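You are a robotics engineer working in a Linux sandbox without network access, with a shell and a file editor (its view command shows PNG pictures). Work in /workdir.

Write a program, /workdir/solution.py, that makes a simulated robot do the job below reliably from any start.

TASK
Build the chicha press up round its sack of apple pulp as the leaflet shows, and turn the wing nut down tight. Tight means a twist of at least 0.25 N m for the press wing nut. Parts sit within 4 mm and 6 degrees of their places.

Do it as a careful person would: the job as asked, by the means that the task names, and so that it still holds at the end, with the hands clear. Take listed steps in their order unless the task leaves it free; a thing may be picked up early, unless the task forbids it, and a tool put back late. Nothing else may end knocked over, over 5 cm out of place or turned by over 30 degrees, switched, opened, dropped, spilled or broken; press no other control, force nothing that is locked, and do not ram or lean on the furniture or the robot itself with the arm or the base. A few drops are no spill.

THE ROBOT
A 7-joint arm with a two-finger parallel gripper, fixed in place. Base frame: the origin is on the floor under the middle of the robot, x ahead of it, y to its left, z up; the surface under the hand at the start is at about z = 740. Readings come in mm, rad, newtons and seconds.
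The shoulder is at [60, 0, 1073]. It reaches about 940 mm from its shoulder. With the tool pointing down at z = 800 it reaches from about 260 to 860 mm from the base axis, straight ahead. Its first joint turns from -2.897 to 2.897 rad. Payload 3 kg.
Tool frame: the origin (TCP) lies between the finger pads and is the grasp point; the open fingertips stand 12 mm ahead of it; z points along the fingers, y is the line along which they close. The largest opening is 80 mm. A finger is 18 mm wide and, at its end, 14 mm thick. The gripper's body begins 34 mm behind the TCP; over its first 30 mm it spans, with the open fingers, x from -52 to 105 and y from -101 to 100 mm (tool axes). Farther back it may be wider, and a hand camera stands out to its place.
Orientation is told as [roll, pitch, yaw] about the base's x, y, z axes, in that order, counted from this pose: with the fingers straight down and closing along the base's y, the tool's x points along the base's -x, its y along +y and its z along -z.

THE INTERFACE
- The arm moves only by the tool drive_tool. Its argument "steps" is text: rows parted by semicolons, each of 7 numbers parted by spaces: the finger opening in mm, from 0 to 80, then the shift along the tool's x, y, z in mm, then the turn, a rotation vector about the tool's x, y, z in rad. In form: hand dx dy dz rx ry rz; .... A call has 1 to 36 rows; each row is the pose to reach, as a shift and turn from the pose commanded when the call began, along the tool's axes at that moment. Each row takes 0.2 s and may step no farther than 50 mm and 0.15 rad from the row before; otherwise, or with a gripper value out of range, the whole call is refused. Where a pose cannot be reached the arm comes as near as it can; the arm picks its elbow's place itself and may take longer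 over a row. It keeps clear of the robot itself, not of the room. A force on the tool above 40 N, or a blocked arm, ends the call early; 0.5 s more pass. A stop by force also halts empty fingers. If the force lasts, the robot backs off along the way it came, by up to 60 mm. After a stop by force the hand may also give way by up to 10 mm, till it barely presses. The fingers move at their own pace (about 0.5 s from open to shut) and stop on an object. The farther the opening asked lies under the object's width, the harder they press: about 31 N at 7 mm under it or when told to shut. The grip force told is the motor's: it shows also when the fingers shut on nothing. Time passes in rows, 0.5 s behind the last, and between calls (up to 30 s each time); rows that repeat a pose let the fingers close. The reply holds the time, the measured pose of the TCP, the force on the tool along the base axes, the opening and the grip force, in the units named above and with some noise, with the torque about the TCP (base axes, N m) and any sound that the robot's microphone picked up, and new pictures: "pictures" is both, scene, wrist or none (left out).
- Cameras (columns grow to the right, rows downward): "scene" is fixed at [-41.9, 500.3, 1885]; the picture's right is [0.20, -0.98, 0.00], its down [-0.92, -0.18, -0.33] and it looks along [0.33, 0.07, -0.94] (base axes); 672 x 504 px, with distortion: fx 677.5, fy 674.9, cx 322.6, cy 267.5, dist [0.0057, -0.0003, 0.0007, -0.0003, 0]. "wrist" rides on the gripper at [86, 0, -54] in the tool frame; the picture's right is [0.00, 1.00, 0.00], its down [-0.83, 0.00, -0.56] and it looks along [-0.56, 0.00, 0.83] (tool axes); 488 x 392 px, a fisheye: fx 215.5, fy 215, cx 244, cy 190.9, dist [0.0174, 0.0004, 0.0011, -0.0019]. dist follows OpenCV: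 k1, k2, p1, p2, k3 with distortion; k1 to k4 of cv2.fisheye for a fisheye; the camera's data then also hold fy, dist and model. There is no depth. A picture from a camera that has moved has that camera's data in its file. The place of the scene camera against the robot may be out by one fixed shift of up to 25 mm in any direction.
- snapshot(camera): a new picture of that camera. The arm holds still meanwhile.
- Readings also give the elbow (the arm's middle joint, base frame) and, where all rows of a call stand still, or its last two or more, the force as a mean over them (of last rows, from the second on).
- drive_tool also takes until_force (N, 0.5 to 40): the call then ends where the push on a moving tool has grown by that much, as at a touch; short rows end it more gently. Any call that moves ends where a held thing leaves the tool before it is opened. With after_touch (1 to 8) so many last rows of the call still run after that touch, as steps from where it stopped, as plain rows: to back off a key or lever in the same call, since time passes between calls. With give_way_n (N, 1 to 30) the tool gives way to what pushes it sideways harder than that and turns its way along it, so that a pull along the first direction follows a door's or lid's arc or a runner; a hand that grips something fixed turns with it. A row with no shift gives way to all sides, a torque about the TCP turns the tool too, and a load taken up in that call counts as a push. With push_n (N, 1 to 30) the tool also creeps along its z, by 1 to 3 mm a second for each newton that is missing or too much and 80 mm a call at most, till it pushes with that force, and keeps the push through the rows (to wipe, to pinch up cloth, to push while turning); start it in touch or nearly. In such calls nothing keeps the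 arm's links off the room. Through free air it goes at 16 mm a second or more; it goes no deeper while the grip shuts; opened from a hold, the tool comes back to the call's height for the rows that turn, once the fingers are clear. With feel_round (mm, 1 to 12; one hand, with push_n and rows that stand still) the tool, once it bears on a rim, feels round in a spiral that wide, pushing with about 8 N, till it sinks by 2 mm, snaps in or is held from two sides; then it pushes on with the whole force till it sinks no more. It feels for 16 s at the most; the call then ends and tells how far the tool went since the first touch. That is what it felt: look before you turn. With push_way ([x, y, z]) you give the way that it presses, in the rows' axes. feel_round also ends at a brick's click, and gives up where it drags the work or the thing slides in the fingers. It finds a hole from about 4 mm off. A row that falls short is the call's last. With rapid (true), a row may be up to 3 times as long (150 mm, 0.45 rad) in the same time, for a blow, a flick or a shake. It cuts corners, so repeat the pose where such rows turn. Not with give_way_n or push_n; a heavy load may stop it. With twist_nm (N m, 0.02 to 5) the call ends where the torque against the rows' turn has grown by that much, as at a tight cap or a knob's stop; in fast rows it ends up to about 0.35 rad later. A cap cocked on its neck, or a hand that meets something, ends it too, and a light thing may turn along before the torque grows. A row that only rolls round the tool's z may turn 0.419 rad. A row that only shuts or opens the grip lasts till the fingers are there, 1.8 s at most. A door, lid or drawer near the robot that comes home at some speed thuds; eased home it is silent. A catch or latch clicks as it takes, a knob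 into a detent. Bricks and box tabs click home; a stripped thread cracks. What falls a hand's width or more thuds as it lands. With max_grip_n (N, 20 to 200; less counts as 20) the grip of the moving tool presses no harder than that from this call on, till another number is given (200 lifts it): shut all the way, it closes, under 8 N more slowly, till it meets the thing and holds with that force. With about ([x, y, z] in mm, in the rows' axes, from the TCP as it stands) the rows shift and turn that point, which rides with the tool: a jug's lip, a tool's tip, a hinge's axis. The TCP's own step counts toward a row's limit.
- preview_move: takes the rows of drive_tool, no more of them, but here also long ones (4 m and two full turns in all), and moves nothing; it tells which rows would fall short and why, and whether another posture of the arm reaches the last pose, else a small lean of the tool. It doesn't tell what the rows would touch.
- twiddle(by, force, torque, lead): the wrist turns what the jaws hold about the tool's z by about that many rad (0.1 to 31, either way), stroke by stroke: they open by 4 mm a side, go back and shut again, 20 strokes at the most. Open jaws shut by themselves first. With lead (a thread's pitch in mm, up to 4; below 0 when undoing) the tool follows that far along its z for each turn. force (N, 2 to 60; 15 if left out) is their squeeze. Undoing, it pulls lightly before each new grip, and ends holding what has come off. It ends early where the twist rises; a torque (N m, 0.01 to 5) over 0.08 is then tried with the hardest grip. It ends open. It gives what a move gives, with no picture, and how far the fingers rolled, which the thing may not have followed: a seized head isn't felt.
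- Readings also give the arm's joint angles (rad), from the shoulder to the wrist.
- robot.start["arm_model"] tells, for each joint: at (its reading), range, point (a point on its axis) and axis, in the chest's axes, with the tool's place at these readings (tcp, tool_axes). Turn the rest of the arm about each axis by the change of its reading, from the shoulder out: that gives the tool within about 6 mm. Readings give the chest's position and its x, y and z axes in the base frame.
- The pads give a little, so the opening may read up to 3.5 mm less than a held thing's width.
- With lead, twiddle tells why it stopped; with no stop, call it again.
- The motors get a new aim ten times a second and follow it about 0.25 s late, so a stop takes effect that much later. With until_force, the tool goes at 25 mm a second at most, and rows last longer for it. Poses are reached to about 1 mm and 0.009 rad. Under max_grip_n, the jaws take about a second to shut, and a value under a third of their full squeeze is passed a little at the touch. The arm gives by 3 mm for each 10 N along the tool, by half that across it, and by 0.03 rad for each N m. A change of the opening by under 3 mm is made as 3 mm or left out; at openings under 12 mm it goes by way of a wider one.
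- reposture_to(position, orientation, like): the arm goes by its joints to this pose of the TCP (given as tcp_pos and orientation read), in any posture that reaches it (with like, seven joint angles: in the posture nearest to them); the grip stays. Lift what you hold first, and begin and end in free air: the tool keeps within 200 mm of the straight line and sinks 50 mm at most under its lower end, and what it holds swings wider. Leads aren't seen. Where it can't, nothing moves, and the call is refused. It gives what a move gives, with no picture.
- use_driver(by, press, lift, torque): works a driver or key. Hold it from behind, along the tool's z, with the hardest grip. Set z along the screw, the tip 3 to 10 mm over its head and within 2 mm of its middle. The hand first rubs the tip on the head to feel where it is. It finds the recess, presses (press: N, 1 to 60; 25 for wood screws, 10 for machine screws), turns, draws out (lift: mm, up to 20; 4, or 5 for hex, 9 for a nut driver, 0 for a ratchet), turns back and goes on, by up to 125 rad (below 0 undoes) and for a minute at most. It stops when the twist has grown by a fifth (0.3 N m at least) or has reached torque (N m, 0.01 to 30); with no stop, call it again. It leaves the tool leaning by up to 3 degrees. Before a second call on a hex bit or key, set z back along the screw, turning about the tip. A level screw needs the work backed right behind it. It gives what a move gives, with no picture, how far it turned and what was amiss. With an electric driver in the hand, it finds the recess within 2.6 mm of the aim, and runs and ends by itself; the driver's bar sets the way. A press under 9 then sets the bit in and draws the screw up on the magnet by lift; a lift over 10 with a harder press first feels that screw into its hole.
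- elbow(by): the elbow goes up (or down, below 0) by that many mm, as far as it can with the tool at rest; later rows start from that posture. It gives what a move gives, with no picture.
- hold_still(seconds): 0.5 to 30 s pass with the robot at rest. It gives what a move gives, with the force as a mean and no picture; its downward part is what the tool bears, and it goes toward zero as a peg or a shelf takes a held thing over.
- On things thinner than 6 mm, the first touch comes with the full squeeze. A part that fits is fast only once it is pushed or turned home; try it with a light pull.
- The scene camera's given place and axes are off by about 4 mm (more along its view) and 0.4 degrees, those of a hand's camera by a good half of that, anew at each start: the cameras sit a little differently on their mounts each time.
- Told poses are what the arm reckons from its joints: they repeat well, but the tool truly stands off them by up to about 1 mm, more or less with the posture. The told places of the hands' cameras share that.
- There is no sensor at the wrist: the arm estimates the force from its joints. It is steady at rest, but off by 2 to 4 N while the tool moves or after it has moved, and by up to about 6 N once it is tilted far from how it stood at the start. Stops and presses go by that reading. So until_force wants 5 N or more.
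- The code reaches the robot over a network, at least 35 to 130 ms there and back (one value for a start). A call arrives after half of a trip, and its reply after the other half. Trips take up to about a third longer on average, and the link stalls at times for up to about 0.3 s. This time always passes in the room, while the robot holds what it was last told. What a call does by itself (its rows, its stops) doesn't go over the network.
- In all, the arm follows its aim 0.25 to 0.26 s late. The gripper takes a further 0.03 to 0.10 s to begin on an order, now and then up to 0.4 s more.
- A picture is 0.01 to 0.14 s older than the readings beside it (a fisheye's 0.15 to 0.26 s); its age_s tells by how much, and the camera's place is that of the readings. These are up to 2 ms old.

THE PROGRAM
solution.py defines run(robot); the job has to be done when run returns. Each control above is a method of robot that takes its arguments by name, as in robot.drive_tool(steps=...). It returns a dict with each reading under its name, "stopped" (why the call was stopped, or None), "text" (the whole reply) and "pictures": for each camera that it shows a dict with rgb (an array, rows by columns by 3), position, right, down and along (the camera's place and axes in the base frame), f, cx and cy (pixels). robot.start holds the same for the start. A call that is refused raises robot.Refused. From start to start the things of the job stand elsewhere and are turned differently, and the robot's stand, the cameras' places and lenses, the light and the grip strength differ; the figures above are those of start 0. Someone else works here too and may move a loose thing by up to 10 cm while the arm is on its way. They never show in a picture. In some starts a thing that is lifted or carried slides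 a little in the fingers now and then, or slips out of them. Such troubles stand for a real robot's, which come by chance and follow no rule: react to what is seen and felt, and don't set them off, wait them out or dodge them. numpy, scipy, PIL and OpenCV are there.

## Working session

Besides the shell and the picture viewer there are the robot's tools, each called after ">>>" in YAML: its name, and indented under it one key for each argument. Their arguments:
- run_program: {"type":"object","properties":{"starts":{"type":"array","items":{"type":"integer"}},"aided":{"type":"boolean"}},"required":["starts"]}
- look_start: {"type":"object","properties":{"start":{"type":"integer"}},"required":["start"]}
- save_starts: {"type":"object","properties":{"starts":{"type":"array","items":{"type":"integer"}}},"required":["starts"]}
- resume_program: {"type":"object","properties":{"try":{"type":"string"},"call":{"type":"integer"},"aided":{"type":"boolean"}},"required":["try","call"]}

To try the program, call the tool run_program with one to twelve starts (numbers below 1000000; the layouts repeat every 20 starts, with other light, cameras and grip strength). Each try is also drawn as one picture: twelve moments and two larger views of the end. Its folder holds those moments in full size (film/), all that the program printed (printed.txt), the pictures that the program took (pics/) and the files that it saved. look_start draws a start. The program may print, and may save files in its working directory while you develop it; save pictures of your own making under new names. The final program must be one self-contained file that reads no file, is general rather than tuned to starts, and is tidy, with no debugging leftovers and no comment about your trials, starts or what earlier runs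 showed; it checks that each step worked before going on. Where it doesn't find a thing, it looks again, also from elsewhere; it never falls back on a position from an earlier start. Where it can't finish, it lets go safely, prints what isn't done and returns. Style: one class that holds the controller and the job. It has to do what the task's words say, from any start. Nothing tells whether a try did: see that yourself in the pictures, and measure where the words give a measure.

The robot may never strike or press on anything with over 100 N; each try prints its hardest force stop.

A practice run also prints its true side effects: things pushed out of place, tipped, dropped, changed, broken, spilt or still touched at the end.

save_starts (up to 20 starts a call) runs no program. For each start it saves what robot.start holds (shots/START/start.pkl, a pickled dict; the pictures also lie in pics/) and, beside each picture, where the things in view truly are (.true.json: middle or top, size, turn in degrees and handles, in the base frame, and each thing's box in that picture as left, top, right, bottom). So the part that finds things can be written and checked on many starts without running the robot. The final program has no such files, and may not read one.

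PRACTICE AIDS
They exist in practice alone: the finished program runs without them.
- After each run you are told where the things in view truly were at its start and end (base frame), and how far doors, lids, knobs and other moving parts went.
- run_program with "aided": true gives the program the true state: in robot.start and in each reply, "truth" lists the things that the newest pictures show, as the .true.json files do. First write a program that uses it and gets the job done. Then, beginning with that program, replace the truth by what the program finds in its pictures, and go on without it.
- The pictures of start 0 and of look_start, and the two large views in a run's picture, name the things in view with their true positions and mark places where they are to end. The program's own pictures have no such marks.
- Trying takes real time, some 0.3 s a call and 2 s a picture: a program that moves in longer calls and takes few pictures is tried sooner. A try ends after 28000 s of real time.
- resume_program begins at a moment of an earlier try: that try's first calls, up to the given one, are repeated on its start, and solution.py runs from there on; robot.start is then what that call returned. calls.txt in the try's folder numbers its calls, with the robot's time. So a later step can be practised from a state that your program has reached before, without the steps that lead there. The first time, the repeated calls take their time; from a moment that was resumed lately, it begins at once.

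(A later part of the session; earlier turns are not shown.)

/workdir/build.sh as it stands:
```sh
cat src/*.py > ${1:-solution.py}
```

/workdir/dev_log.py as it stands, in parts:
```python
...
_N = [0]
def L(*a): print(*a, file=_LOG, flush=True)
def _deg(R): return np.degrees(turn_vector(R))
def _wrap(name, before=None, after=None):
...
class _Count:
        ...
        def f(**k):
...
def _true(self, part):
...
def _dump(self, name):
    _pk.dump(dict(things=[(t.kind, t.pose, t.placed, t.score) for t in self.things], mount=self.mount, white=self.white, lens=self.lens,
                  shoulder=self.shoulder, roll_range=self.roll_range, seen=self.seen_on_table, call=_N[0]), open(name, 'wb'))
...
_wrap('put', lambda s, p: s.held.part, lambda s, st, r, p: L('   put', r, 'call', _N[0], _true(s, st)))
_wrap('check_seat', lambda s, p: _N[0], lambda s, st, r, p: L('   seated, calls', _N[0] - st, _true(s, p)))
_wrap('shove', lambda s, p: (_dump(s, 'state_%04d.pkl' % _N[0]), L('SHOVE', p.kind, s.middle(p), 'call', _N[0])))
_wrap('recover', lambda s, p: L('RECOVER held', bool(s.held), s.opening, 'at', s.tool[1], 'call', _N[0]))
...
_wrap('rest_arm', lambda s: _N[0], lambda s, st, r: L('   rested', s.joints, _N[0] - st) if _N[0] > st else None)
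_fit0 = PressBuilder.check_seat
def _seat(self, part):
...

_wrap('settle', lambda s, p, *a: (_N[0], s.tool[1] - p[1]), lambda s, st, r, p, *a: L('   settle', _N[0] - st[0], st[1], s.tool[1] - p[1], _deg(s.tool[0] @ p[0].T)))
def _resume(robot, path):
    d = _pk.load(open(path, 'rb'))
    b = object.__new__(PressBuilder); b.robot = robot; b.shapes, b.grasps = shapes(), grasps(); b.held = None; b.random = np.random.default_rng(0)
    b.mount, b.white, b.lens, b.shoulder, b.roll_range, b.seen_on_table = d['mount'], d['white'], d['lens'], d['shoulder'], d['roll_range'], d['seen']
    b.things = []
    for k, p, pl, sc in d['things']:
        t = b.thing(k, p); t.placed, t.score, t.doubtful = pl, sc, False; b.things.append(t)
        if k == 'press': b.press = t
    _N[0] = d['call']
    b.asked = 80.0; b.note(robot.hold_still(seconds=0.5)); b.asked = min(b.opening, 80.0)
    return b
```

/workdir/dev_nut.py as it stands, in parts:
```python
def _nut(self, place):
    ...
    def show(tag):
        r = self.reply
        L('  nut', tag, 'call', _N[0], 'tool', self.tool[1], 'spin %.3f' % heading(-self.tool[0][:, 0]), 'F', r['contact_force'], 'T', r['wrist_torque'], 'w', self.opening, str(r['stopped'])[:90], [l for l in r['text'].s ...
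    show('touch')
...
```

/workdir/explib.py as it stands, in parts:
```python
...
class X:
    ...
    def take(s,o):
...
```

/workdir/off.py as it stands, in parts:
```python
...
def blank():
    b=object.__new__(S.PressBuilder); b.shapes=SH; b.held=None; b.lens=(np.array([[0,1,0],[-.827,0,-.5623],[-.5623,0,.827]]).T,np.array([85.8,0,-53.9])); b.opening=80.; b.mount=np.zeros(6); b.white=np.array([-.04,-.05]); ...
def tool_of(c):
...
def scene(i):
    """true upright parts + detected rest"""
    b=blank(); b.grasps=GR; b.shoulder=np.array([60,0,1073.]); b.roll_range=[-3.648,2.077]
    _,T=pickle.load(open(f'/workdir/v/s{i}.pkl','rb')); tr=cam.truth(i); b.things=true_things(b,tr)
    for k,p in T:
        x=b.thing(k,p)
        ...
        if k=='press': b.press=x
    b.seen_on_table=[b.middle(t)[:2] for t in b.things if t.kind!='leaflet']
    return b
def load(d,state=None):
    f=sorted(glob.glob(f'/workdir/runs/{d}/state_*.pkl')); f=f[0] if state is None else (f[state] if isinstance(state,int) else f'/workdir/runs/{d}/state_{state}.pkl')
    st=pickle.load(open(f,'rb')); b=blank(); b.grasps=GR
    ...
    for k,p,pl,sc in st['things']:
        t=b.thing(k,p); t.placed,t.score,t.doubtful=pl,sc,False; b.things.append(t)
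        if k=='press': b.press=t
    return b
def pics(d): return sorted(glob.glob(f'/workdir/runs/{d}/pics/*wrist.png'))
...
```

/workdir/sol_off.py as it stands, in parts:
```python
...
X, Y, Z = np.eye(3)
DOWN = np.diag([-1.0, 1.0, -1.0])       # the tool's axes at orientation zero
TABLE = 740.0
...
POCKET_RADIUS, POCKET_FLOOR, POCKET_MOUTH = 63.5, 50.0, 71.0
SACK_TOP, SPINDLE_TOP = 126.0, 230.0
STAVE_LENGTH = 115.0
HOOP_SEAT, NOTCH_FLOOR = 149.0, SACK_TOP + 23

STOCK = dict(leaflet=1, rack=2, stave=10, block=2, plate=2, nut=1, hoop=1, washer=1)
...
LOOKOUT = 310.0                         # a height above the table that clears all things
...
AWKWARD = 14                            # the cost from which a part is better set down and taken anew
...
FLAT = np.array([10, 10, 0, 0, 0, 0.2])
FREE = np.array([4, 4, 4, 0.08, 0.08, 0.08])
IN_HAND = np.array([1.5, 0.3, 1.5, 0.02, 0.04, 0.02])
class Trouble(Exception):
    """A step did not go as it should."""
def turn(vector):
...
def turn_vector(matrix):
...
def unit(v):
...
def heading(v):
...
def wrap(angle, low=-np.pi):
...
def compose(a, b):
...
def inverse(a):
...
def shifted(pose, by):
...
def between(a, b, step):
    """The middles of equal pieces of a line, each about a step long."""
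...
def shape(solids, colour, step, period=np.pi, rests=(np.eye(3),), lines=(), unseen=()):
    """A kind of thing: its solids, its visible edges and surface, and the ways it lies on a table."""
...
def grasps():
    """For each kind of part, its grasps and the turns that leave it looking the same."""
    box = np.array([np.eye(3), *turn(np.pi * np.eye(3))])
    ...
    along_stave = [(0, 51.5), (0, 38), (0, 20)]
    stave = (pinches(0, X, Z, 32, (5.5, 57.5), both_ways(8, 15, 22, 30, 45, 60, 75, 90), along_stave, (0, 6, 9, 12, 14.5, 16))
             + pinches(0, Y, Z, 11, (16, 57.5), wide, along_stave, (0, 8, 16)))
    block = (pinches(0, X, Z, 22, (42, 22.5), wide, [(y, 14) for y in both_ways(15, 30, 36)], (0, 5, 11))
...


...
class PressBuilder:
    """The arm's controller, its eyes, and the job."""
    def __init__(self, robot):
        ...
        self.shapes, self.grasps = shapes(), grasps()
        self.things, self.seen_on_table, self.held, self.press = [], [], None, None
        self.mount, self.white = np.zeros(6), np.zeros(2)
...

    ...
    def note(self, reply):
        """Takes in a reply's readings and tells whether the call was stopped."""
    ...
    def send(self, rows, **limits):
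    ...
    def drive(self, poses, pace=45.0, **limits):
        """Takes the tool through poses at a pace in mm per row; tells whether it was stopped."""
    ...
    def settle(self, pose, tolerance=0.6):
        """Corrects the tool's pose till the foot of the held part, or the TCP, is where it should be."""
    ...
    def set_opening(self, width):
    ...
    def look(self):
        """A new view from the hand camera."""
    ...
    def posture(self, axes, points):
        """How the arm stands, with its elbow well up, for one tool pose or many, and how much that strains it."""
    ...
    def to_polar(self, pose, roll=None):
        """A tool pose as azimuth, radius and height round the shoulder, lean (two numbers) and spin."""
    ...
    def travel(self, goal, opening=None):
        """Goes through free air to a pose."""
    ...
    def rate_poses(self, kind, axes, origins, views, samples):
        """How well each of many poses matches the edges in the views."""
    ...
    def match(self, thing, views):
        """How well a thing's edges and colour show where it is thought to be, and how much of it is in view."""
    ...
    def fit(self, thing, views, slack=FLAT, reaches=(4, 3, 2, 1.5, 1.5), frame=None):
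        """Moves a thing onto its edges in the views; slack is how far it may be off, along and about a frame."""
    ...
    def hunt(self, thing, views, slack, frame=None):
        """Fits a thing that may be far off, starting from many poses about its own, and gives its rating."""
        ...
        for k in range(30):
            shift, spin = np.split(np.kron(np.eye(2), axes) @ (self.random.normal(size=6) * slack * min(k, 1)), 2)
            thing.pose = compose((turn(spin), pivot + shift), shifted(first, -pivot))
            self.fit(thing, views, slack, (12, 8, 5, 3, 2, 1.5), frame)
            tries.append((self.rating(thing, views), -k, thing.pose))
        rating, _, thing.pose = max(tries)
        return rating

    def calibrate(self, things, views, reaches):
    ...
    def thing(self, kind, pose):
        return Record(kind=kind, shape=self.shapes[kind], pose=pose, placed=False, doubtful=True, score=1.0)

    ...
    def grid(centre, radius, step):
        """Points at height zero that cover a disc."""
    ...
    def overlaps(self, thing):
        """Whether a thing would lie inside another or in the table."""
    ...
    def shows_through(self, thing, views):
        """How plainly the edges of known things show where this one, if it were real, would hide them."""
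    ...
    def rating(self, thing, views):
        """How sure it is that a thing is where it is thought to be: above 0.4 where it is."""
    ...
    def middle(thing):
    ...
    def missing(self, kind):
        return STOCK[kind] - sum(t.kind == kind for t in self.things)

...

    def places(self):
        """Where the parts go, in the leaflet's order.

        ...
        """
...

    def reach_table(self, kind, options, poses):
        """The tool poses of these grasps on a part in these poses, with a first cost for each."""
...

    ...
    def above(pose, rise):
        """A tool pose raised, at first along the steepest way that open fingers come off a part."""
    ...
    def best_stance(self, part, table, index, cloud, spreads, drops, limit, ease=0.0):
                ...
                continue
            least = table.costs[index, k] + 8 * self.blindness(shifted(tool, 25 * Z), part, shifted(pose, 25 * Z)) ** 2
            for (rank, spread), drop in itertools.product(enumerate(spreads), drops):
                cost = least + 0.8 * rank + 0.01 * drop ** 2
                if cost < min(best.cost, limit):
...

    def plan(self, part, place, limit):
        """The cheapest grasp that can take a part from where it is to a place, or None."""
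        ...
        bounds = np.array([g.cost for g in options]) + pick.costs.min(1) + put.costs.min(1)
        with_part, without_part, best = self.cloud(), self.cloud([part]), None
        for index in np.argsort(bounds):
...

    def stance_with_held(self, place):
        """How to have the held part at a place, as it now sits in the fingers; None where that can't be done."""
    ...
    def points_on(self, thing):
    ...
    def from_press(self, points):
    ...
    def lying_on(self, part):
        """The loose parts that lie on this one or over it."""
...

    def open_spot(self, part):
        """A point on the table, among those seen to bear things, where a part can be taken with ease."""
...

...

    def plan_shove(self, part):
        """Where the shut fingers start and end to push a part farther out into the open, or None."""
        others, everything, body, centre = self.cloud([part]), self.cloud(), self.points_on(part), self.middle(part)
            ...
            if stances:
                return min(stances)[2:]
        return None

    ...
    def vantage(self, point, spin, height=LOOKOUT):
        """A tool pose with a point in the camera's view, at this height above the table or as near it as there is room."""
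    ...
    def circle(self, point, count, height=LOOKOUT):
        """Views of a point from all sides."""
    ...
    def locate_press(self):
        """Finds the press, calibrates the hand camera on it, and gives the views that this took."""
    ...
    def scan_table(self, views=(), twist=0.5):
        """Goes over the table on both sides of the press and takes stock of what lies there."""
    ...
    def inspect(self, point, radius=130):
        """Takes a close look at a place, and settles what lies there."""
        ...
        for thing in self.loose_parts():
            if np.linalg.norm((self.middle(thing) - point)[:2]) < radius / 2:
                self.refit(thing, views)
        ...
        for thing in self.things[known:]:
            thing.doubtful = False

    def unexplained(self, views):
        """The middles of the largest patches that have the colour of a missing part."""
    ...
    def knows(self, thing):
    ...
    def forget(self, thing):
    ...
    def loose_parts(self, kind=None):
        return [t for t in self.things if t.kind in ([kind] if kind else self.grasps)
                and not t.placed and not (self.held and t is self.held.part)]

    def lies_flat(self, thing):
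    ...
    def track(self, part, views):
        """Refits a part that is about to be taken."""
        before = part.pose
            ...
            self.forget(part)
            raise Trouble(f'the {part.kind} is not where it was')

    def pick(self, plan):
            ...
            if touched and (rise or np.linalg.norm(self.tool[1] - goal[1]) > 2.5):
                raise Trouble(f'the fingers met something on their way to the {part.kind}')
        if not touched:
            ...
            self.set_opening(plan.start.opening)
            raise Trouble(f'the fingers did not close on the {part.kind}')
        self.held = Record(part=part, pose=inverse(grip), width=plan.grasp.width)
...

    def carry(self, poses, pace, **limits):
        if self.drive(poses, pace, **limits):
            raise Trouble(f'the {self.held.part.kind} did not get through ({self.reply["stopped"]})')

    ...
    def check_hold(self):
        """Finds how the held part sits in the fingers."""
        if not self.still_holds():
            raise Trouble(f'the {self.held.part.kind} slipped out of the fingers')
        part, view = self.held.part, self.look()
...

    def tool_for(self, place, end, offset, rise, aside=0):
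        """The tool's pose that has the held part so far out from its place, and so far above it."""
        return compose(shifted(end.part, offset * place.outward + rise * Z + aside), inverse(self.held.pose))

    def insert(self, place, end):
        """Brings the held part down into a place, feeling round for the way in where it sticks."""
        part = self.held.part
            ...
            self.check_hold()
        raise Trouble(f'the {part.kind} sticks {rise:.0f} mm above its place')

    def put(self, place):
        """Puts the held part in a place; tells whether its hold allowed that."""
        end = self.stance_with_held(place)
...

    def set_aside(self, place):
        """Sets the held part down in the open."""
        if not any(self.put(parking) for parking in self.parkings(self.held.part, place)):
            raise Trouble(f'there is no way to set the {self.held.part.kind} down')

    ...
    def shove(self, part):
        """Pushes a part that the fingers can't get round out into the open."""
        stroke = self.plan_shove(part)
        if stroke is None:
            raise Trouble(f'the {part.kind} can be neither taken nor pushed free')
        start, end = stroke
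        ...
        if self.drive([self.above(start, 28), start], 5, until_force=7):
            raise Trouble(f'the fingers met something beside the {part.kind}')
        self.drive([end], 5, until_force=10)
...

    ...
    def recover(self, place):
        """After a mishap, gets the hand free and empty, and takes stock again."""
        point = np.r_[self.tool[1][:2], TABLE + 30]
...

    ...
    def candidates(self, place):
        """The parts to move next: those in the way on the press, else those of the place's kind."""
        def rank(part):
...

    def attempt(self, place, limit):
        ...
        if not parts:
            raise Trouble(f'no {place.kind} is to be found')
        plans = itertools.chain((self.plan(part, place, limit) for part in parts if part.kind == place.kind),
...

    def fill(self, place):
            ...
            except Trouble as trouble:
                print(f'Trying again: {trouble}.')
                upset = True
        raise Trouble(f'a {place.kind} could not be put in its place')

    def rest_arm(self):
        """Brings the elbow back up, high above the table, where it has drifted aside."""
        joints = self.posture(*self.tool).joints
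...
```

```bash
cd /workdir && export OMP_NUM_THREADS=1 OPENBLAS_NUM_THREADS=1 && cp -r src src_bak1 && python - <<'E'
import re
def sub(path, a, b, n=1):
    s=open(path).read(); assert s.count(a)>=1, (path,a); assert n!=1 or s.count(a)==1,(path,a,s.count(a)); open(path,'w').write(s.replace(a,b))
H,A,V,S,P,U='src/00_head.py','src/10_arm.py','src/20_vision.py','src/30_search.py','src/40_plan.py','src/45_survey.py'
sub(H,"HOOP_SEAT, NOTCH_FLOOR = 149.0, SACK_TOP + 23\n","HOOP_SEAT, NOTCH_FLOOR, WASHER_TOP, THREAD_START = 149.0, 149.0, 206.0, 219.5\nTWIST = 0.55                            # N m on the nut: what is asked, and a margin for the reading's error\n")
sub(H,"(0, 6, 9, 12, 14.5, 16))","(0, 7, 9.5, 12, 14.5, 16))")
sub(H,"wide, along_stave, (0, 8, 16)))","wide, along_stave, (0, 8, 16), cost=2))")
sub(A,"self.things, self.seen_on_table, self.held, self.press = [], [], None, None","self.things, self.seen_on_table, self.places, self.mishaps = [], [], [], []\n        self.held = self.press = None")
sub(V,"""            shift, spin = np.split(np.kron(np.eye(2), axes) @ (self.random.normal(size=6) * slack * min(k, 1)), 2)
            thing.pose = compose((turn(spin), pivot + shift), shifted(first, -pivot))
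            self.fit(thing, views, slack, (12, 8, 5, 3, 2, 1.5), frame)
            tries.append((self.rating(thing, views), -k, thing.pose))
        rating, _, thing.pose = max(tries)
        return rating
""","""            shift, spin = np.split(np.kron(np.eye(2), axes) @ (self.random.normal(size=6) * slack * np.sqrt(k / 10)), 2)
            thing.pose = compose((turn(spin), pivot + shift), shifted(first, -pivot))
            self.fit(thing, views, slack, (12, 8, 5, 3, 2, 1.5) if k else (5, 3, 2, 1.5), frame)
            tries.append((self.rating(thing, views) + 0.05 * (k == 0), -k, thing.pose))
        thing.pose = max(tries)[2]
        return self.rating(thing, views)
""")
sub(V,"pose=pose, placed=False, doubtful","pose=pose, place=None, doubtful")
sub(S,"return STOCK[kind] - sum(t.kind == kind for t in self.things)","return max(0, STOCK[kind] - sum(t.kind == kind for t in self.things))")
sub(U,"and not t.placed and","and not t.place and")
sub(U,"            thing.doubtful = False\n\n    def unexplained","            thing.doubtful = np.linalg.norm((self.middle(thing) - point)[:2]) > 65\n\n    def unexplained")
sub(U,"if np.linalg.norm((self.middle(thing) - point)[:2]) < radius / 2:","if np.linalg.norm((self.middle(thing) - point)[:2]) < 65:")
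s=open(P).read()
i,j=s.index("    def places(self):"),s.index("    def reach_table")
s=s[:i]+'''    def lay_out(self):
        """Where the parts go, in the leaflet's order.

        The way in is a list of (offset outward, rise). A part finds its seat alone from the
        height of its leeway; drops are the heights from which it may be let go by design.
        """
        def place(kind, angle, at, outward, way, leeway, drops=(0,)):
            facing = self.press.pose[0] @ turn(angle * Z)
            return Record(kind=kind, poses=[(facing, self.press.pose[1] + facing @ at)], outward=facing @ outward, way=way,
                          leeway=leeway, drops=drops, parking=False, threaded=kind == 'nut', limit=AWKWARD, tries=0)
        halves = -np.pi / 2, np.pi / 2
        wings = heading(self.press.pose[1] - self.shoulder) - heading(self.press.pose[0][:, 0]) + 1.2
        return [
            *(place('stave', k * np.pi / 5 + np.pi / 2, (0, -POCKET_RADIUS, POCKET_FLOOR + STAVE_LENGTH / 2), -Y,
                    [(4, 125), (0, 28)], 18, (0, *np.arange(7, 16, 1.2))) for k in (-2, -3, -4, 5, 4, -1, 0, 1, 2, 3)),
            place('hoop', 0, (0, 0, HOOP_SEAT), X, [(0, 25)], 11, (1, 3, 6, 8)),
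            *(place('plate', a, (0, 0, SACK_TOP), Y, [(8, 60), (1, 52)], 6) for a in halves),
            *(place('block', a, (21, 0, NOTCH_FLOOR + 22.5), X, [(6, 20), (0, 15)], 3.5) for a in halves),
            place('washer', 0, (0, 0, WASHER_TOP - 12), X, [(0, SPINDLE_TOP - WASHER_TOP + 19)], 20),
            place('nut', wings, (0, 0, THREAD_START), X, [(0, 19)], 4)]

'''+s[j:]
i=s.index("    def open_spot(self, part):")
s=s[:i]+'''    def open_spots(self, part):
        """A few points on the table, among those seen to bear things, where a part can be taken with ease."""
        hull = cv2.convexHull(np.array(self.seen_on_table, np.float32))
        cells = self.grid(self.press.pose[1], 600, 20)
        cells = cells[[cv2.pointPolygonTest(hull, (x, y), True) > 10 for x, y, _ in cells]]
        cloud = self.cloud([part])
        room = cKDTree(cloud[:, :2]).query(cells[:, :2])[0] - part.shape.span
        tall = cKDTree(cloud[cloud[:, 2] > TABLE + 70, :2]).query(cells[:, :2])[0]
        radius = np.linalg.norm(cells[:, :2] - self.shoulder[:2], axis=1)
        merit = (2 * np.minimum(room, 40) + 0.5 * np.minimum(tall, 190) - 0.4 * np.maximum(abs(radius - 525) - 60, 0)
                 - 0.03 * np.linalg.norm(cells[:, :2] - part.pose[1][:2], axis=1))
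        spots = []
        while len(spots) < 3 and np.isfinite(merit).any():
            spots.append(cells[merit.argmax()])
            merit[(np.linalg.norm(cells - spots[-1], axis=1) < 110) | (room < 10)] = -np.inf
        return spots

    def parkings(self, part, place, rests=None):
        """Ways to set a part down in the open, those first from which it is easiest to bring to its place."""
        now = abs(part.pose[0][2]).argmax()
        rests = sorted(rests or part.shape.rests, key=lambda rest: (rest[2, 2] < 0.5, abs(rest[2]).argmax() == now))
        for rest, spot in itertools.product(rests, self.open_spots(part)):
            spin = heading(spot - self.shoulder)
            if rest[2, 2] > 0.5:
                spin += heading(place.poses[0][0][:, 0]) - heading(place.poses[0][1] - self.shoulder)
            else:
                spin -= heading(rest[:, part.shape.long_axis])
            for spins in ([spin], spin + np.arange(1, 12) * np.pi / 6):
                poses = [(axes, np.r_[(spot - axes @ part.shape.middle)[:2], TABLE - (part.shape.cloud @ axes[2]).min()])
                         for axes in turn(np.outer(spins, Z)) @ rest]
                yield Record(kind=part.kind, poses=poses, outward=X, way=[(0, 15)], leeway=4, drops=(0,),
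                             parking=True, threaded=False, limit=2 * AWKWARD)

    def helps(self, part, pose, place):
        """Whether a part in this pose would be out of the way, fit to go to its place, or at least to be stood up."""
        if part.kind != place.kind:
            return True
        before, part.pose = part.pose, pose
        stands = self.parkings(part, place, part.shape.rests[:1]) if abs(pose[0][2, 2]) < 0.95 else ()
        found = any(self.plan(part, target) for target in itertools.chain([place], stands))
        part.pose = before
        return found

    def next_move(self, parts, place):
        """A plan that brings one of these parts to a place, or else to where it is easier to take; or None."""
        direct = (self.plan(part, place) for part in parts if part.kind == place.kind)
        aside = (self.plan(part, parking) for part in parts for parking in self.parkings(part, place))
        return next(filter(None, direct), None) or next(
            (plan for plan in aside if plan and self.helps(plan.part, plan.end.part, place)), None)

    def plan_shove(self, part, place):
        """The push that frees a part, or else the one that gives it most room; or None."""
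        shoves = list(itertools.islice(self.shoves(part), 8))
        helpful = (shove for shove in shoves if self.helps(part, shifted(part.pose, shove.shift), place))
        return next(itertools.chain(helpful, shoves), None)

'''+s[s.index("    def plan_shove(self, part):"):]
s=s.replace('''    def plan_shove(self, part):
        """Where the shut fingers start and end to push a part farther out into the open, or None."""''','''    def shoves(self, part):
        """Where the shut fingers may start and end to push a part farther out into the open."""''')
s=s.replace('''                return min(stances)[2:]
        return None''','''                _, _, start, end = min(stances)
                yield Record(start=start, end=end, shift=length * direction)
''')
s=s.replace("def plan(self, part, place, limit):","def plan(self, part, place):").replace("with_part, without_part, best = self.cloud(), self.cloud([part]), None","with_part, without_part, best, limit = self.cloud(), self.cloud([part]), None, place.limit")
s=s.replace("0.01 * drop ** 2","0.02 * drop ** 2")
s=s.replace("""shifted(pose, 25 * Z)) ** 2
""","""shifted(pose, 25 * Z)) ** 2
            least += 4 * sum(np.linalg.norm(at - tool[1]) < 40 and (axes * tool[0]).sum() > 2.97 for axes, at in self.mishaps)
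""")
open(P,'w').write(s.rstrip('\n')+'\n')
E
cat > src/50_job.py <<'E'

    # ------------------------------------------------------------------ handling parts

    def track(self, part, views):
        """Refits a part that is about to be taken."""
        before = part.pose
        self.fit(part, views, FLAT if self.lies_flat(part) else FREE / 2, (5, 3, 2, 1.5))
        if self.rating(part, views[-1:]) < 0.3 or np.linalg.norm(part.pose[1] - before[1]) > 6:
            self.forget(part)
            raise Trouble(f'the {part.kind} is not where it was')

    def pick(self, plan):
        part, grip, views = plan.part, plan.grasp.pose, []
        part.pose = plan.start.part
        self.travel(self.above(plan.start.tool, 80), plan.start.opening)
        for rise in (28, 0):
            views.append(self.look())
            self.track(part, views)
            goal = self.above(compose(part.pose, grip), rise)
            touched = self.drive([goal, goal], 5, until_force=7)
            if touched and (rise or np.linalg.norm(self.tool[1] - goal[1]) > 2.5):
                raise Trouble(f'the fingers met something on their way to the {part.kind}')
        if not touched:
            self.settle(goal)
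        self.grip(part, inverse(grip), plan.grasp.width)
        self.carry([self.above(goal, 28), self.above(goal, 80)], 14)
        self.check_hold()

    def grip(self, part, pose, width):
        """Shuts the fingers on a part that has this pose in the tool's frame."""
        before = self.asked
        self.set_opening(0)
        if not -5 < self.opening - width < 2:
            self.set_opening(before)
            raise Trouble(f'the fingers did not close on the {part.kind}')
        self.held = Record(part=part, pose=pose, width=width)

    def let_go(self, opening, rise=50):
        self.held = None
        self.set_opening(opening)
        self.drive([self.above(self.tool, 28), self.above(self.tool, rise)], 14)

    def carry(self, poses, pace, **limits):
        if self.drive(poses, pace, **limits):
            raise Trouble(f'the {self.held.part.kind} did not get through ({self.reply["stopped"]})')

    def still_holds(self):
        return self.opening > self.held.width - 6

    def check_hold(self):
        """Finds how the held part sits in the fingers."""
        if not self.still_holds():
            raise Trouble(f'the {self.held.part.kind} slipped out of the fingers')
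        part, view = self.held.part, self.look()
        before, tries = part.pose, []
        for reaches in ((4, 3, 2, 1.5), (14, 10, 7, 5, 3, 2, 1.5)):
            part.pose = before
            self.fit(part, [view], IN_HAND, reaches, self.tool)
            tries.append((self.match(part, [view]).edges - 0.03 * len(tries), part.pose))
        edges, part.pose = max(tries, key=lambda entry: entry[0])
        if edges < 0.45:
            self.hunt(part, [view], IN_HAND * (2, 1, 2, 1, 3, 1), self.tool)
        self.held.pose = compose(inverse(self.tool), part.pose)
        return view

    def tool_for(self, place, end, offset, rise, aside=0):
        """The tool's pose that has the held part so far out from its place, and so far above it."""
        return compose(shifted(end.part, offset * place.outward + rise * Z + aside), inverse(self.held.pose))

    def insert(self, place, end):
        """Brings the held part down into a place, feeling round for the way in where it sticks."""
        part = self.held.part
        self.travel(self.tool_for(place, end, *place.way[0]))
        self.check_hold()
        if len(place.way) > 1:
            self.carry([self.tool_for(place, end, *step) for step in place.way + place.way[-1:]], 5, until_force=8)
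            self.check_hold()
        offset, start = place.way[-1]
        for aside in [0, *(turn(k * 2.4 * Z) @ place.outward * (1.2 + 0.25 * k) for k in range(8))]:
            self.settle(self.tool_for(place, end, offset, start, aside))
            self.drive([self.tool_for(place, end, offset, end.drop or -4, aside)] * 2, 2.5, until_force=7)
            rise = part.pose[1][2] - end.part[1][2]
            if rise < place.leeway:
                return
            start = rise + 3
            self.carry([shifted(self.tool, 3 * Z)], 5)
            self.check_hold()
        raise Trouble(f'the {part.kind} sticks {rise:.0f} mm above its place')

    def put(self, place):
        """Puts the held part in a place; tells whether its hold allowed that."""
        end = self.stance_with_held(place)
        if end is None:
            return False
        part = self.held.part
        self.insert(place, end)
        if place.threaded:
            self.turn_nut()
        else:
            part.pose = end.part
        self.let_go(end.opening)
        return True

    def set_aside(self, place):
        """Sets the held part down in the open."""
        if not any(self.put(parking) for parking in self.parkings(self.held.part, place)):
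            raise Trouble(f'there is no way to set the {self.held.part.kind} down')

    def shove(self, part, place):
        """Pushes a part that the fingers can't get round out into the open."""
        shove = self.plan_shove(part, place)
        if shove is None:
            raise Trouble(f'the {part.kind} can be neither taken nor pushed free')
        self.travel(self.above(shove.start, 80), 0)
        self.track(part, [self.look()])
        if self.drive([self.above(shove.start, 28), shove.start], 5, until_force=7):
            raise Trouble(f'the fingers met something beside the {part.kind}')
        self.drive([shove.end], 5, until_force=10)
        self.forget(part)
        self.drive([shifted(self.tool, -6 * unit(shove.shift))], 5)
        self.back_off()
        self.inspect(self.middle(part) + shove.shift, 150)

    def back_off(self):
        self.drive([self.above(self.tool, 28), self.above(self.tool, np.clip(TABLE + LOOKOUT - self.tool[1][2], 28, 110))], 14)

    # ------------------------------------------------------------------ checking seats

    def seat_of(self, part, place):
        """The pose in which a part would sit in a place, turned most like it is now."""
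        axes, origin = place.poses[0]
        if part.kind in ('hoop', 'washer', 'nut'):
            return turn(heading(part.pose[0][:, 0]) * Z), origin
        options = axes @ self.grasps[part.kind][1]
        return options[(options * part.pose[0]).sum((1, 2)).argmax()], origin

    def misfit(self, part, place):
        """How far a part is from its seat in a place, as a share of the 4 mm and 6 degrees that are allowed."""
        axes, origin = self.seat_of(part, place)
        return max(np.linalg.norm(self.middle(part) - axes @ part.shape.middle - origin) / 4,
                   np.linalg.norm(turn_vector(part.pose[0] @ axes.T)) / np.radians(6))

    def shows_well(self, part, views):
        return self.match(part, views).amount > 0.15 * len(part.shape.edges)

    def seems_seated(self, part, views, tolerance):
        seat = part.pose
        self.fit(part, views, FREE / 2, (5, 3, 2, 1.5))
        seated = self.match(part, views).edges > 0.33 and self.misfit(part, part.place) < tolerance
        part.pose = seat
        return seated

    def press_views(self):
        return self.circle(self.press.pose[1] + SACK_TOP * Z, 4, 255)

    def examine(self, part, place, views):
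        """Settles by close views whether a part sits in a place, lies askew about it, or is not there at all."""
        self.forget(part)
        part.pose, part.place = self.seat_of(part, place), None
        part.score = self.hunt(part, views, FREE)
        if part.score > 0.33 and not self.overlaps(part) and self.shows_through(part, views) < part.score - 0.12:
            self.things.append(part)
            if self.misfit(part, place) < 0.8:
                part.pose, part.place = self.seat_of(part, place), place

    def check_seats(self, newest):
        """Makes sure that the newest part, and those of its kind before it, sit where they were put."""
        views = [self.look()]
        doubted = [part for part in self.things if part.place and part.kind == newest.kind
                   and (part is newest or self.shows_well(part, views)) and not self.seems_seated(part, views, 0.65)]
        views = self.press_views() if doubted else views
        for part in doubted:
            self.examine(part, part.place, views)
        if not all(part.place for part in doubted):
            raise Trouble(f'a {newest.kind} does not sit in its place')

    def check_press(self):
        """Tells of the parts under the nut that can be seen to be out of their places."""
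        views = self.press_views()
        for part in self.things:
            if part.place and not part.place.threaded and self.shows_well(part, views) and not self.seems_seated(part, views, 1):
                print(f'Not sure: a {part.kind} seems to have left its place.')

    # ------------------------------------------------------------------ the wing nut

    def spin_round(self, angle, step, **limits):
        """Turns the tool clockwise round the spindle, so far in each row; tells whether it was stopped."""
        axes, arm = self.tool[0], (self.tool[1] - self.press.pose[1]) * (1, 1, 0)
        angles = np.linspace(0, angle, int(np.ceil(abs(angle) / step)) + 1)[1:37]
        return self.send([np.r_[(turn(-a * Z) @ arm - arm) @ axes, -a * axes[2]] for a in angles], **limits)

    def turn_nut(self):
        """Turns the held nut, with a light push, as far as the wrist goes; tells whether it met resistance."""
        return self.spin_round(max(self.roll_range[1] - 1.05 - self.joints[6], 0.5), 0.12, push_n=6, twist_nm=0.3)

    def find_wings(self, nut):
        """Finds how the nut is turned and how high it sits; tells by how much that turn is not the expected one."""
        views, expected = [self.look()], heading(nut.pose[0][:, 0])
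        origin = np.r_[self.press.pose[1][:2], nut.pose[1][2]]
        spins = turn(np.outer(expected + np.linspace(-np.pi / 2, np.pi / 2, 81), Z))
        nut.pose = spins[self.rate_poses('nut', spins, np.tile(origin, (len(spins), 1)), views, 300).argmax()], origin
        self.fit(nut, views, np.array([0, 0, 2, 0, 0, 0.2]))
        if self.match(nut, views).edges < 0.3:
            raise Trouble('the wing nut does not show on the spindle')
        return abs(wrap(heading(nut.pose[0][:, 0]) - expected))

    def straddle(self, nut, opening, lead):
        """Lowers the fingers on both sides of the hub, turned so far toward the wings, with the wrist wound back."""
        azimuth = heading(nut.pose[1] - self.shoulder)
        pose = turn((azimuth + (heading(nut.pose[0][:, 0]) - lead - azimuth) % np.pi) * Z) @ DOWN, nut.pose[1] + 18 * Z
        self.travel(shifted(pose, 30 * Z), opening)
        if self.drive([pose, pose], 6, until_force=7):
            raise Trouble('the fingers met the wings of the nut')
        self.settle(pose)

    def run_down(self, nut):
        """Gives the nut a stroke by its hub, which slips in the fingers before it can be overdone."""
        self.straddle(nut, 50, 0)
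        self.grip(nut, compose(inverse(self.tool), nut.pose), 36)
        resisted = self.turn_nut()
        self.let_go(50, 36)
        return resisted

    def twist(self):
        return self.robot.hold_still(seconds=0.5)['wrist_torque'][2]

    def push_wings(self, nut):
        """Pushes the wings round with open fingers, slowly; tells whether the nut took the full twist."""
        self.straddle(nut, 70, 0.95)
        self.spin_round(0.05, 0.012)
        idle, twist = self.twist(), 0.0
        for _ in range(5):
            if twist < TWIST and self.joints[6] < self.roll_range[1] - 0.8:
                self.spin_round(0.43, 0.012, twist_nm=max(TWIST - twist, 0.1))
                twist = self.twist() - idle
        self.spin_round(-0.12, 0.04)
        self.let_go(70, 36)
        return twist >= TWIST

    def tighten(self, nut):
        """Runs the nut down onto the washer and turns it tight."""
        resisted = False
        for _ in range(40):
            try:
                resisted = self.find_wings(nut) > 0.3 or resisted
                if not resisted or nut.pose[1][2] > TABLE + WASHER_TOP + 4:
                    resisted = self.run_down(nut)
                elif self.push_wings(nut):
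                    return
                else:
                    resisted = False
            except Trouble as trouble:
                print(f'Trying again: {trouble}.')
                self.let_go(max(self.asked, 50))
                self.travel(self.vantage(nut.pose[1], self.random.uniform(-1, 2.5), 270))
        raise Trouble('the wing nut does not get tight')

    # ------------------------------------------------------------------ the job

    def open_places(self):
        return [place for place in self.places if not any(thing.place is place for thing in self.things)]

    def candidates(self, place):
        """The parts to move next: those in the way on the press, else those of the place's kind."""
        def rank(part):
            return abs(part.pose[0][2, 2]) < 0.95, self.from_press(self.middle(part))
        if self.missing(place.kind):
            self.scan_table(twist=self.random.uniform(-1.5, 1.5))
        parts = sorted(self.loose_parts(place.kind), key=rank)
        strays = [part for part in self.loose_parts() if (self.from_press(self.points_on(part)) < 78).any()]
        return strays or [part for part in parts if not self.lying_on(part)] or [
            other for part in parts for other in self.lying_on(part)]

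    def attempt(self, place):
        """Brings a part to a place, or at least to where it is easier to take."""
        self.rest_arm()
        parts = self.candidates(place)
        if not parts:
            raise Trouble(f'no {place.kind} is to be found')
        plan = self.next_move(parts, place)
        if plan is None:
            return self.shove(parts[0], place)
        self.pick(plan)
        if not self.put(plan.place):
            self.set_aside(place)
        elif plan.place is place:
            plan.part.place = place
            self.check_seats(plan.part)

    def recover(self, place):
        """After a mishap, gets the hand free and empty, and takes stock again."""
        point = np.r_[self.tool[1][:2], TABLE + 30]
        self.mishaps.append(self.tool)
        if self.held and not self.still_holds():
            self.forget(self.held.part)
            self.held = None
        self.back_off()
        if self.held:
            self.set_aside(place)
        if self.from_press(point) < 150:
            self.examine(self.thing(place.kind, place.poses[0]), place, self.press_views())
        self.inspect(point, 220)

    def rest_arm(self):
        """Brings the elbow back up, high above the table, where it has drifted aside."""
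        joints = self.posture(*self.tool).joints
        if abs((self.reply['elbow'] - self.shoulder) @ turn(joints[0] * Z) @ Y) < 60:
            return
        self.travel(self.vantage(self.tool[1], np.clip(self.to_polar(self.tool, self.joints[6])[5], -1.5, 3)))
        with contextlib.suppress(self.robot.Refused):
            self.note(self.robot.reposture_to(position=self.reply['tcp_pos'], orientation=self.reply['orientation'],
                                              like=self.posture(*self.tool).joints.tolist()))

    def assemble(self):
        """Fills the places in their order, whatever comes in between."""
        upset = False
        while self.open_places():
            place = self.open_places()[0]
            if place.tries == 20:
                raise Trouble(f'a {place.kind} could not be put in its place')
            place.limit = AWKWARD + (0 if place.threaded else 2 * place.tries)
            place.tries += 1
            try:
                (self.recover if upset else self.attempt)(place)
                upset = False
            except (Trouble, self.robot.Refused) as trouble:
                print(f'Trying again: {trouble}.')
                upset = True

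    def withdraw(self):
        """Sets down what is still held, and takes the hand clear."""
        if self.held and self.still_holds():
            with contextlib.suppress(Trouble):
                self.back_off()
                self.set_aside(self.open_places()[0])
        if self.held:
            self.drive([shifted(self.tool, (TABLE - self.tool[1][2]) * Z)], 5, until_force=7)
            self.let_go(self.opening + 10)
        if self.tool[1][2] < TABLE + LOOKOUT - 5:
            self.back_off()

    def build(self):
        try:
            self.scan_table(self.locate_press())
            self.places = self.lay_out()
            self.assemble()
            self.tighten(next(thing for thing in self.things if thing.place is self.places[-1]))
        except (Trouble, self.robot.Refused) as trouble:
            left = ', '.join(place.kind for place in self.open_places()) if self.places else 'all'
            print(f'Giving up: {trouble}.\nNot done: the wing nut is not tight. Parts not in place: {left or "none"}.')
        else:
            print('The press is built and its wing nut is tight.')
            with contextlib.suppress(Trouble):
                self.check_press()
        self.withdraw()


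def run(robot):
    PressBuilder(robot).build()
E
bash build.sh sol_off.py && python -c "import sol_off" && python -m pyflakes sol_off.py 2>&1 | head
```

```text
python3.13: No module named pyflakes
```

```bash
cd /workdir && export OMP_NUM_THREADS=1 OPENBLAS_NUM_THREADS=1 && python - <<'E'
s=open('dev_log.py').read()
s=s.replace("(t.kind, t.pose, t.placed, t.score)","(t.kind, t.pose, bool(t.place), t.score)")
s=s.replace("_wrap('check_seat', lambda s, p: _N[0]","_wrap('check_seats', lambda s, p: _N[0]")
s=s.replace("_wrap('shove', lambda s, p: (","_wrap('shove', lambda s, p, q: (")
i,j=s.index("_fit0 = PressBuilder.check_seat"),s.index("_wrap('settle'")
s=s[:i]+'''_seems = PressBuilder.seems_seated
def _seat(self, part, views, tol):
    pose, mid = part.pose, self.middle(part); fit = self.fit; out = []
    def spy(t, v, *a, **k):
        fit(t, v, *a, **k); out[:] = self.middle(t) - mid, _deg(t.pose[0] @ pose[0].T), 'edges %.2f' % self.match(t, v).edges
    self.fit = spy
    try: r = _seems(self, part, views, tol)
    finally: del self.fit
    if not r or len(views) > 1 or part is getattr(self, '_last', None): L('   seat fit', part.kind, r, *out, _true(self, part) if len(views) > 1 else '')
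    return r
PressBuilder.seems_seated = _seat
_wrap('check_seats', lambda s, p: setattr(s, '_last', p))
_wrap('examine', lambda s, p, q, v: _dump(s, 'exam_%04d.pkl' % _N[0]), lambda s, st, r, p, q, v: L('   examine', p.kind, 'score %.2f misfit %.2f known %s seated %s' % (p.score, s.misfit(p, q), s.knows(p), bool(p.place)), _N[0]))
def _show(s, tag): L('  nut', tag, 'call', _N[0], 't', s.reply['time'], 'z %.1f' % (s.tool[1][2] - TABLE), 'yaw %.3f' % heading(-s.tool[0][:, 0]), 'q7 %.2f' % s.joints[6], 'F', s.reply['contact_force'], 'T', s.reply['wrist_torque'], 'w', s.opening)
_wrap('spin_round', None, lambda s, st, r, a, *b, **k: _show(s, 'spin %.2f %s' % (a, r)))
_wrap('find_wings', lambda s, n: n.pose, lambda s, st, r, n: L('  wings off %.2f z %.1f -> %.1f yaw %.3f' % (r, st[1][2] - TABLE, n.pose[1][2] - TABLE, heading(n.pose[0][:, 0]))))
_wrap('twist', None, lambda s, st, r: L('  twist', r))
_wrap('tighten', lambda s, n: _dump(s, 'state_%04d.pkl' % _N[0]), lambda s, st, r, n: L('TIGHT', _N[0], s.reply['time']))
_wrap('push_wings', lambda s, n: _dump(s, 'state_%04d.pkl' % _N[0]))
'''+s[j:]
s=s.replace("""        t = b.thing(k, p); t.placed, t.score, t.doubtful = pl, sc, False; b.things.append(t)
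        if k == 'press': b.press = t
""","""        t = b.thing(k, p); t.place, t.score, t.doubtful = pl, sc, False; b.things.append(t)
        if k == 'press': b.press = t
    b.places = b.lay_out(); b.mishaps = []
    for t in b.things:
        t.place = min((q for q in b.places if q.kind == t.kind), key=lambda q: b.misfit(t, q)) if t.place else None
""")
s=s.replace("_wrap('settle', lambda s, p, *a: (_N[0], s.tool[1] - p[1]), lambda s, st, r, p, *a: L('   settle', _N[0] - st[0], st[1], s.tool[1] - p[1], _deg(s.tool[0] @ p[0].T)))\n","")
open('dev_log.py','w').write(s)
s=open('off.py').read()
s=s.replace("""        t=b.thing(k,p); t.placed,t.score,t.doubtful=pl,sc,False; b.things.append(t)
        if k=='press': b.press=t
""","""        t=b.thing(k,p); t.place,t.score,t.doubtful=pl,sc,False; b.things.append(t)
        if k=='press': b.press=t
    b.places=b.lay_out()
    for t in b.things: t.place=min((q for q in b.places if q.kind==t.kind),key=lambda q:b.misfit(t,q)) if t.place else None
""").replace("b.things=[]; b.views=[];","b.things=[]; b.mishaps=[]; b.views=[];").replace("    b.seen_on_table=[b.middle(t)[:2] for t in b.things if t.kind!='leaflet']\n","    b.seen_on_table=[b.middle(t)[:2] for t in b.things if t.kind!='leaflet']; b.places=b.lay_out()\n")
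s=s.replace("else f'/workdir/runs/{d}/state_{state}.pkl')","else glob.glob(f'/workdir/runs/{d}/*_{state}.pkl')[0])")
open('off.py','w').write(s)
E
cat > dev_nut.py <<'E'

def run(robot):
    try:
        b = _resume(_Count(robot), '/workdir/runs/017_start17/state_0334.pkl')
        b.assemble()
        nut = next(t for t in b.things if t.kind == 'nut')
        b.tighten(nut)
        b.check_press()
        L('---- curve')
        b.travel(b.vantage(nut.pose[1], 1, 270))
        b.find_wings(nut)
        b.straddle(nut, 70, 0.95)
        for k in range(60):
            b.spin_round(0.03 if k < 5 else 0.015, 0.015); t = b.twist()
            if abs(t) > 2.6: break
        b.spin_round(-0.2, 0.04); b.let_go(70, 36); b.find_wings(nut); b.withdraw()
    except Exception:
        L(_tb.format_exc())
E
bash build.sh && cat dev_log.py dev_nut.py >> solution.py && python -c "import solution" && rm -f log.txt; cat > t10.py <<'E'
from off import *
tl=lambda p: np.degrees(np.arccos(min(1,-p[0][2,2])))
for i in map(int,sys.argv[1:]):
    b=scene(i); t=time.time(); out=[]; b.scan_table=lambda **k:None
    for pl in b.places:
      for n in range(6):
        parts=b.candidates(pl); pl.limit=AWKWARD+(0 if pl.threaded else 2*n)
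        if not parts: out.append(pl.kind+':none'); break
        t1=time.time(); p=b.next_move(parts,pl)
        if p is None:
            x=parts[0]; s=b.plan_shove(x,pl)
            if s is None: out.append(x.kind+' STUCK'); x.pose=pl.poses[0]; x.place=pl; break
            out.append('%s SHOVE(%s tilt %d %.0fs)'%(x.kind,(s.shift@b.press.pose[0])[:2].round(),tl(s.start),time.time()-t1)); x.pose=shifted(x.pose,s.shift); continue
        x=p.part; x.pose=p.end.part
        if p.place is pl:
            x.place=pl; out.append('%s%.0f(t%d w%d d%.0f)'%(pl.kind[0],p.cost,tl(p.end.tool),p.grasp.width,p.end.drop) if p.cost>8 or n else 'f' if p.grasp.width==11 else '%.0f'%p.end.drop); break
        out.append('%s PARK(%.0f t%d,%d z%.0f %.0fs)'%(x.kind,p.cost,tl(p.start.tool),tl(p.end.tool),abs(x.pose[0][2,2]),time.time()-t1))
    print(i,'%.0fs'%(time.time()-t),' '.join(out),flush=True)
E
python -c "import off"; (sed -i "s/^subprocess.run(\['bash'.*$/import os\nif not os.environ.get('NOBUILD'): subprocess.run(['bash','\/workdir\/build.sh','\/workdir\/sol_off.py'],cwd='\/workdir')/" off.py; head -4 off.py; NOBUILD=1 nohup python t10.py 3 9 13 14 15 16 0 5 10 > o1.txt 2>&1 &) 
```

```text
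import subprocess,importlib,sys
import os
if not os.environ.get('NOBUILD'): subprocess.run(['bash','/workdir/build.sh','/workdir/sol_off.py'],cwd='/workdir')
import sol_off as S
```

>>> resume_program:
  try: "017_start17"
  call: 334
  aided: true

```text
start 17: the program ran to its end; ended at 1634 s after 528 calls; force stops 0; side effects: none; picture: runs/020_start17/film.png
truly, at the start (base frame, mm): oak stave middle [614.0, 589.0, 797.0], turned 133.0 degrees; oak stave middle [713.0, 433.0, 797.0], turned -136.0 degrees; oak stave middle [453.0, 132.0, 797.0], turned -133.0 degrees; oak stave middle [422.0, 244.0, 797.0], turned -12.0 degrees; oak stave middle [670.0, 595.0, 797.0], turned 113.0 degrees; oak stave middle [719.0, 323.0, 797.0], turned 76.0 degrees; oak stave middle [475.0, 328.0, 797.0], turned -74.0 degrees; oak stave middle [708.0, 532.0, 797.0], turned -31.0 degrees; oak stave middle [371.0, 480.0, 797.0], turned 67.0 degrees; oak stave middle [733.0, 256.0, 797.0], turned -11.0 degrees; iron hoop middle [682.0, -218.0, 749.0], turned 20.0 degrees; half plate middle [432.0, 16.0, 755.0], turned 21.0 degrees; press block middle [704.0, 134.0, 762.0], turned 127.0 degrees; half plate middle [381.0, -256.0, 755.0], turned 118.0 degrees; press block middle [740.0, -40.0, 762.0], turned -40.0 degrees; thrust washer middle [377.0, 177.0, 746.0], turned -37.0 degrees
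truly, at the end (base frame, mm): oak stave middle [561.0, 160.0, 847.0], turned 161.0 degrees; oak stave middle [530.0, 257.0, 848.0], turned -126.0 degrees; oak stave middle [599.0, 280.0, 848.0], turned -18.0 degrees; oak stave middle [599.0, 159.0, 847.0], turned -162.0 degrees; oak stave middle [632.0, 182.0, 847.0], turned 54.0 degrees; oak stave middle [561.0, 280.0, 848.0], turned -162.0 degrees; oak stave middle [529.0, 183.0, 847.0], turned -54.0 degrees; oak stave middle [516.0, 220.0, 847.0], turned -90.0 degrees; oak stave middle [631.0, 257.0, 848.0], turned 126.0 degrees; iron hoop middle [580.0, 217.0, 899.0], turned 60.0 degrees; half plate middle [552.0, 220.0, 880.0], turned 90.0 degrees; press block middle [579.0, 241.0, 911.0], turned 91.0 degrees; half plate middle [608.0, 220.0, 880.0], turned -90.0 degrees; press block middle [580.0, 199.0, 911.0], turned -89.0 degrees; thrust washer middle [581.0, 220.0, 940.0], turned 46.0 degrees; press wing nut middle [580.0, 220.0, 960.0], turned -120.0 degrees
```

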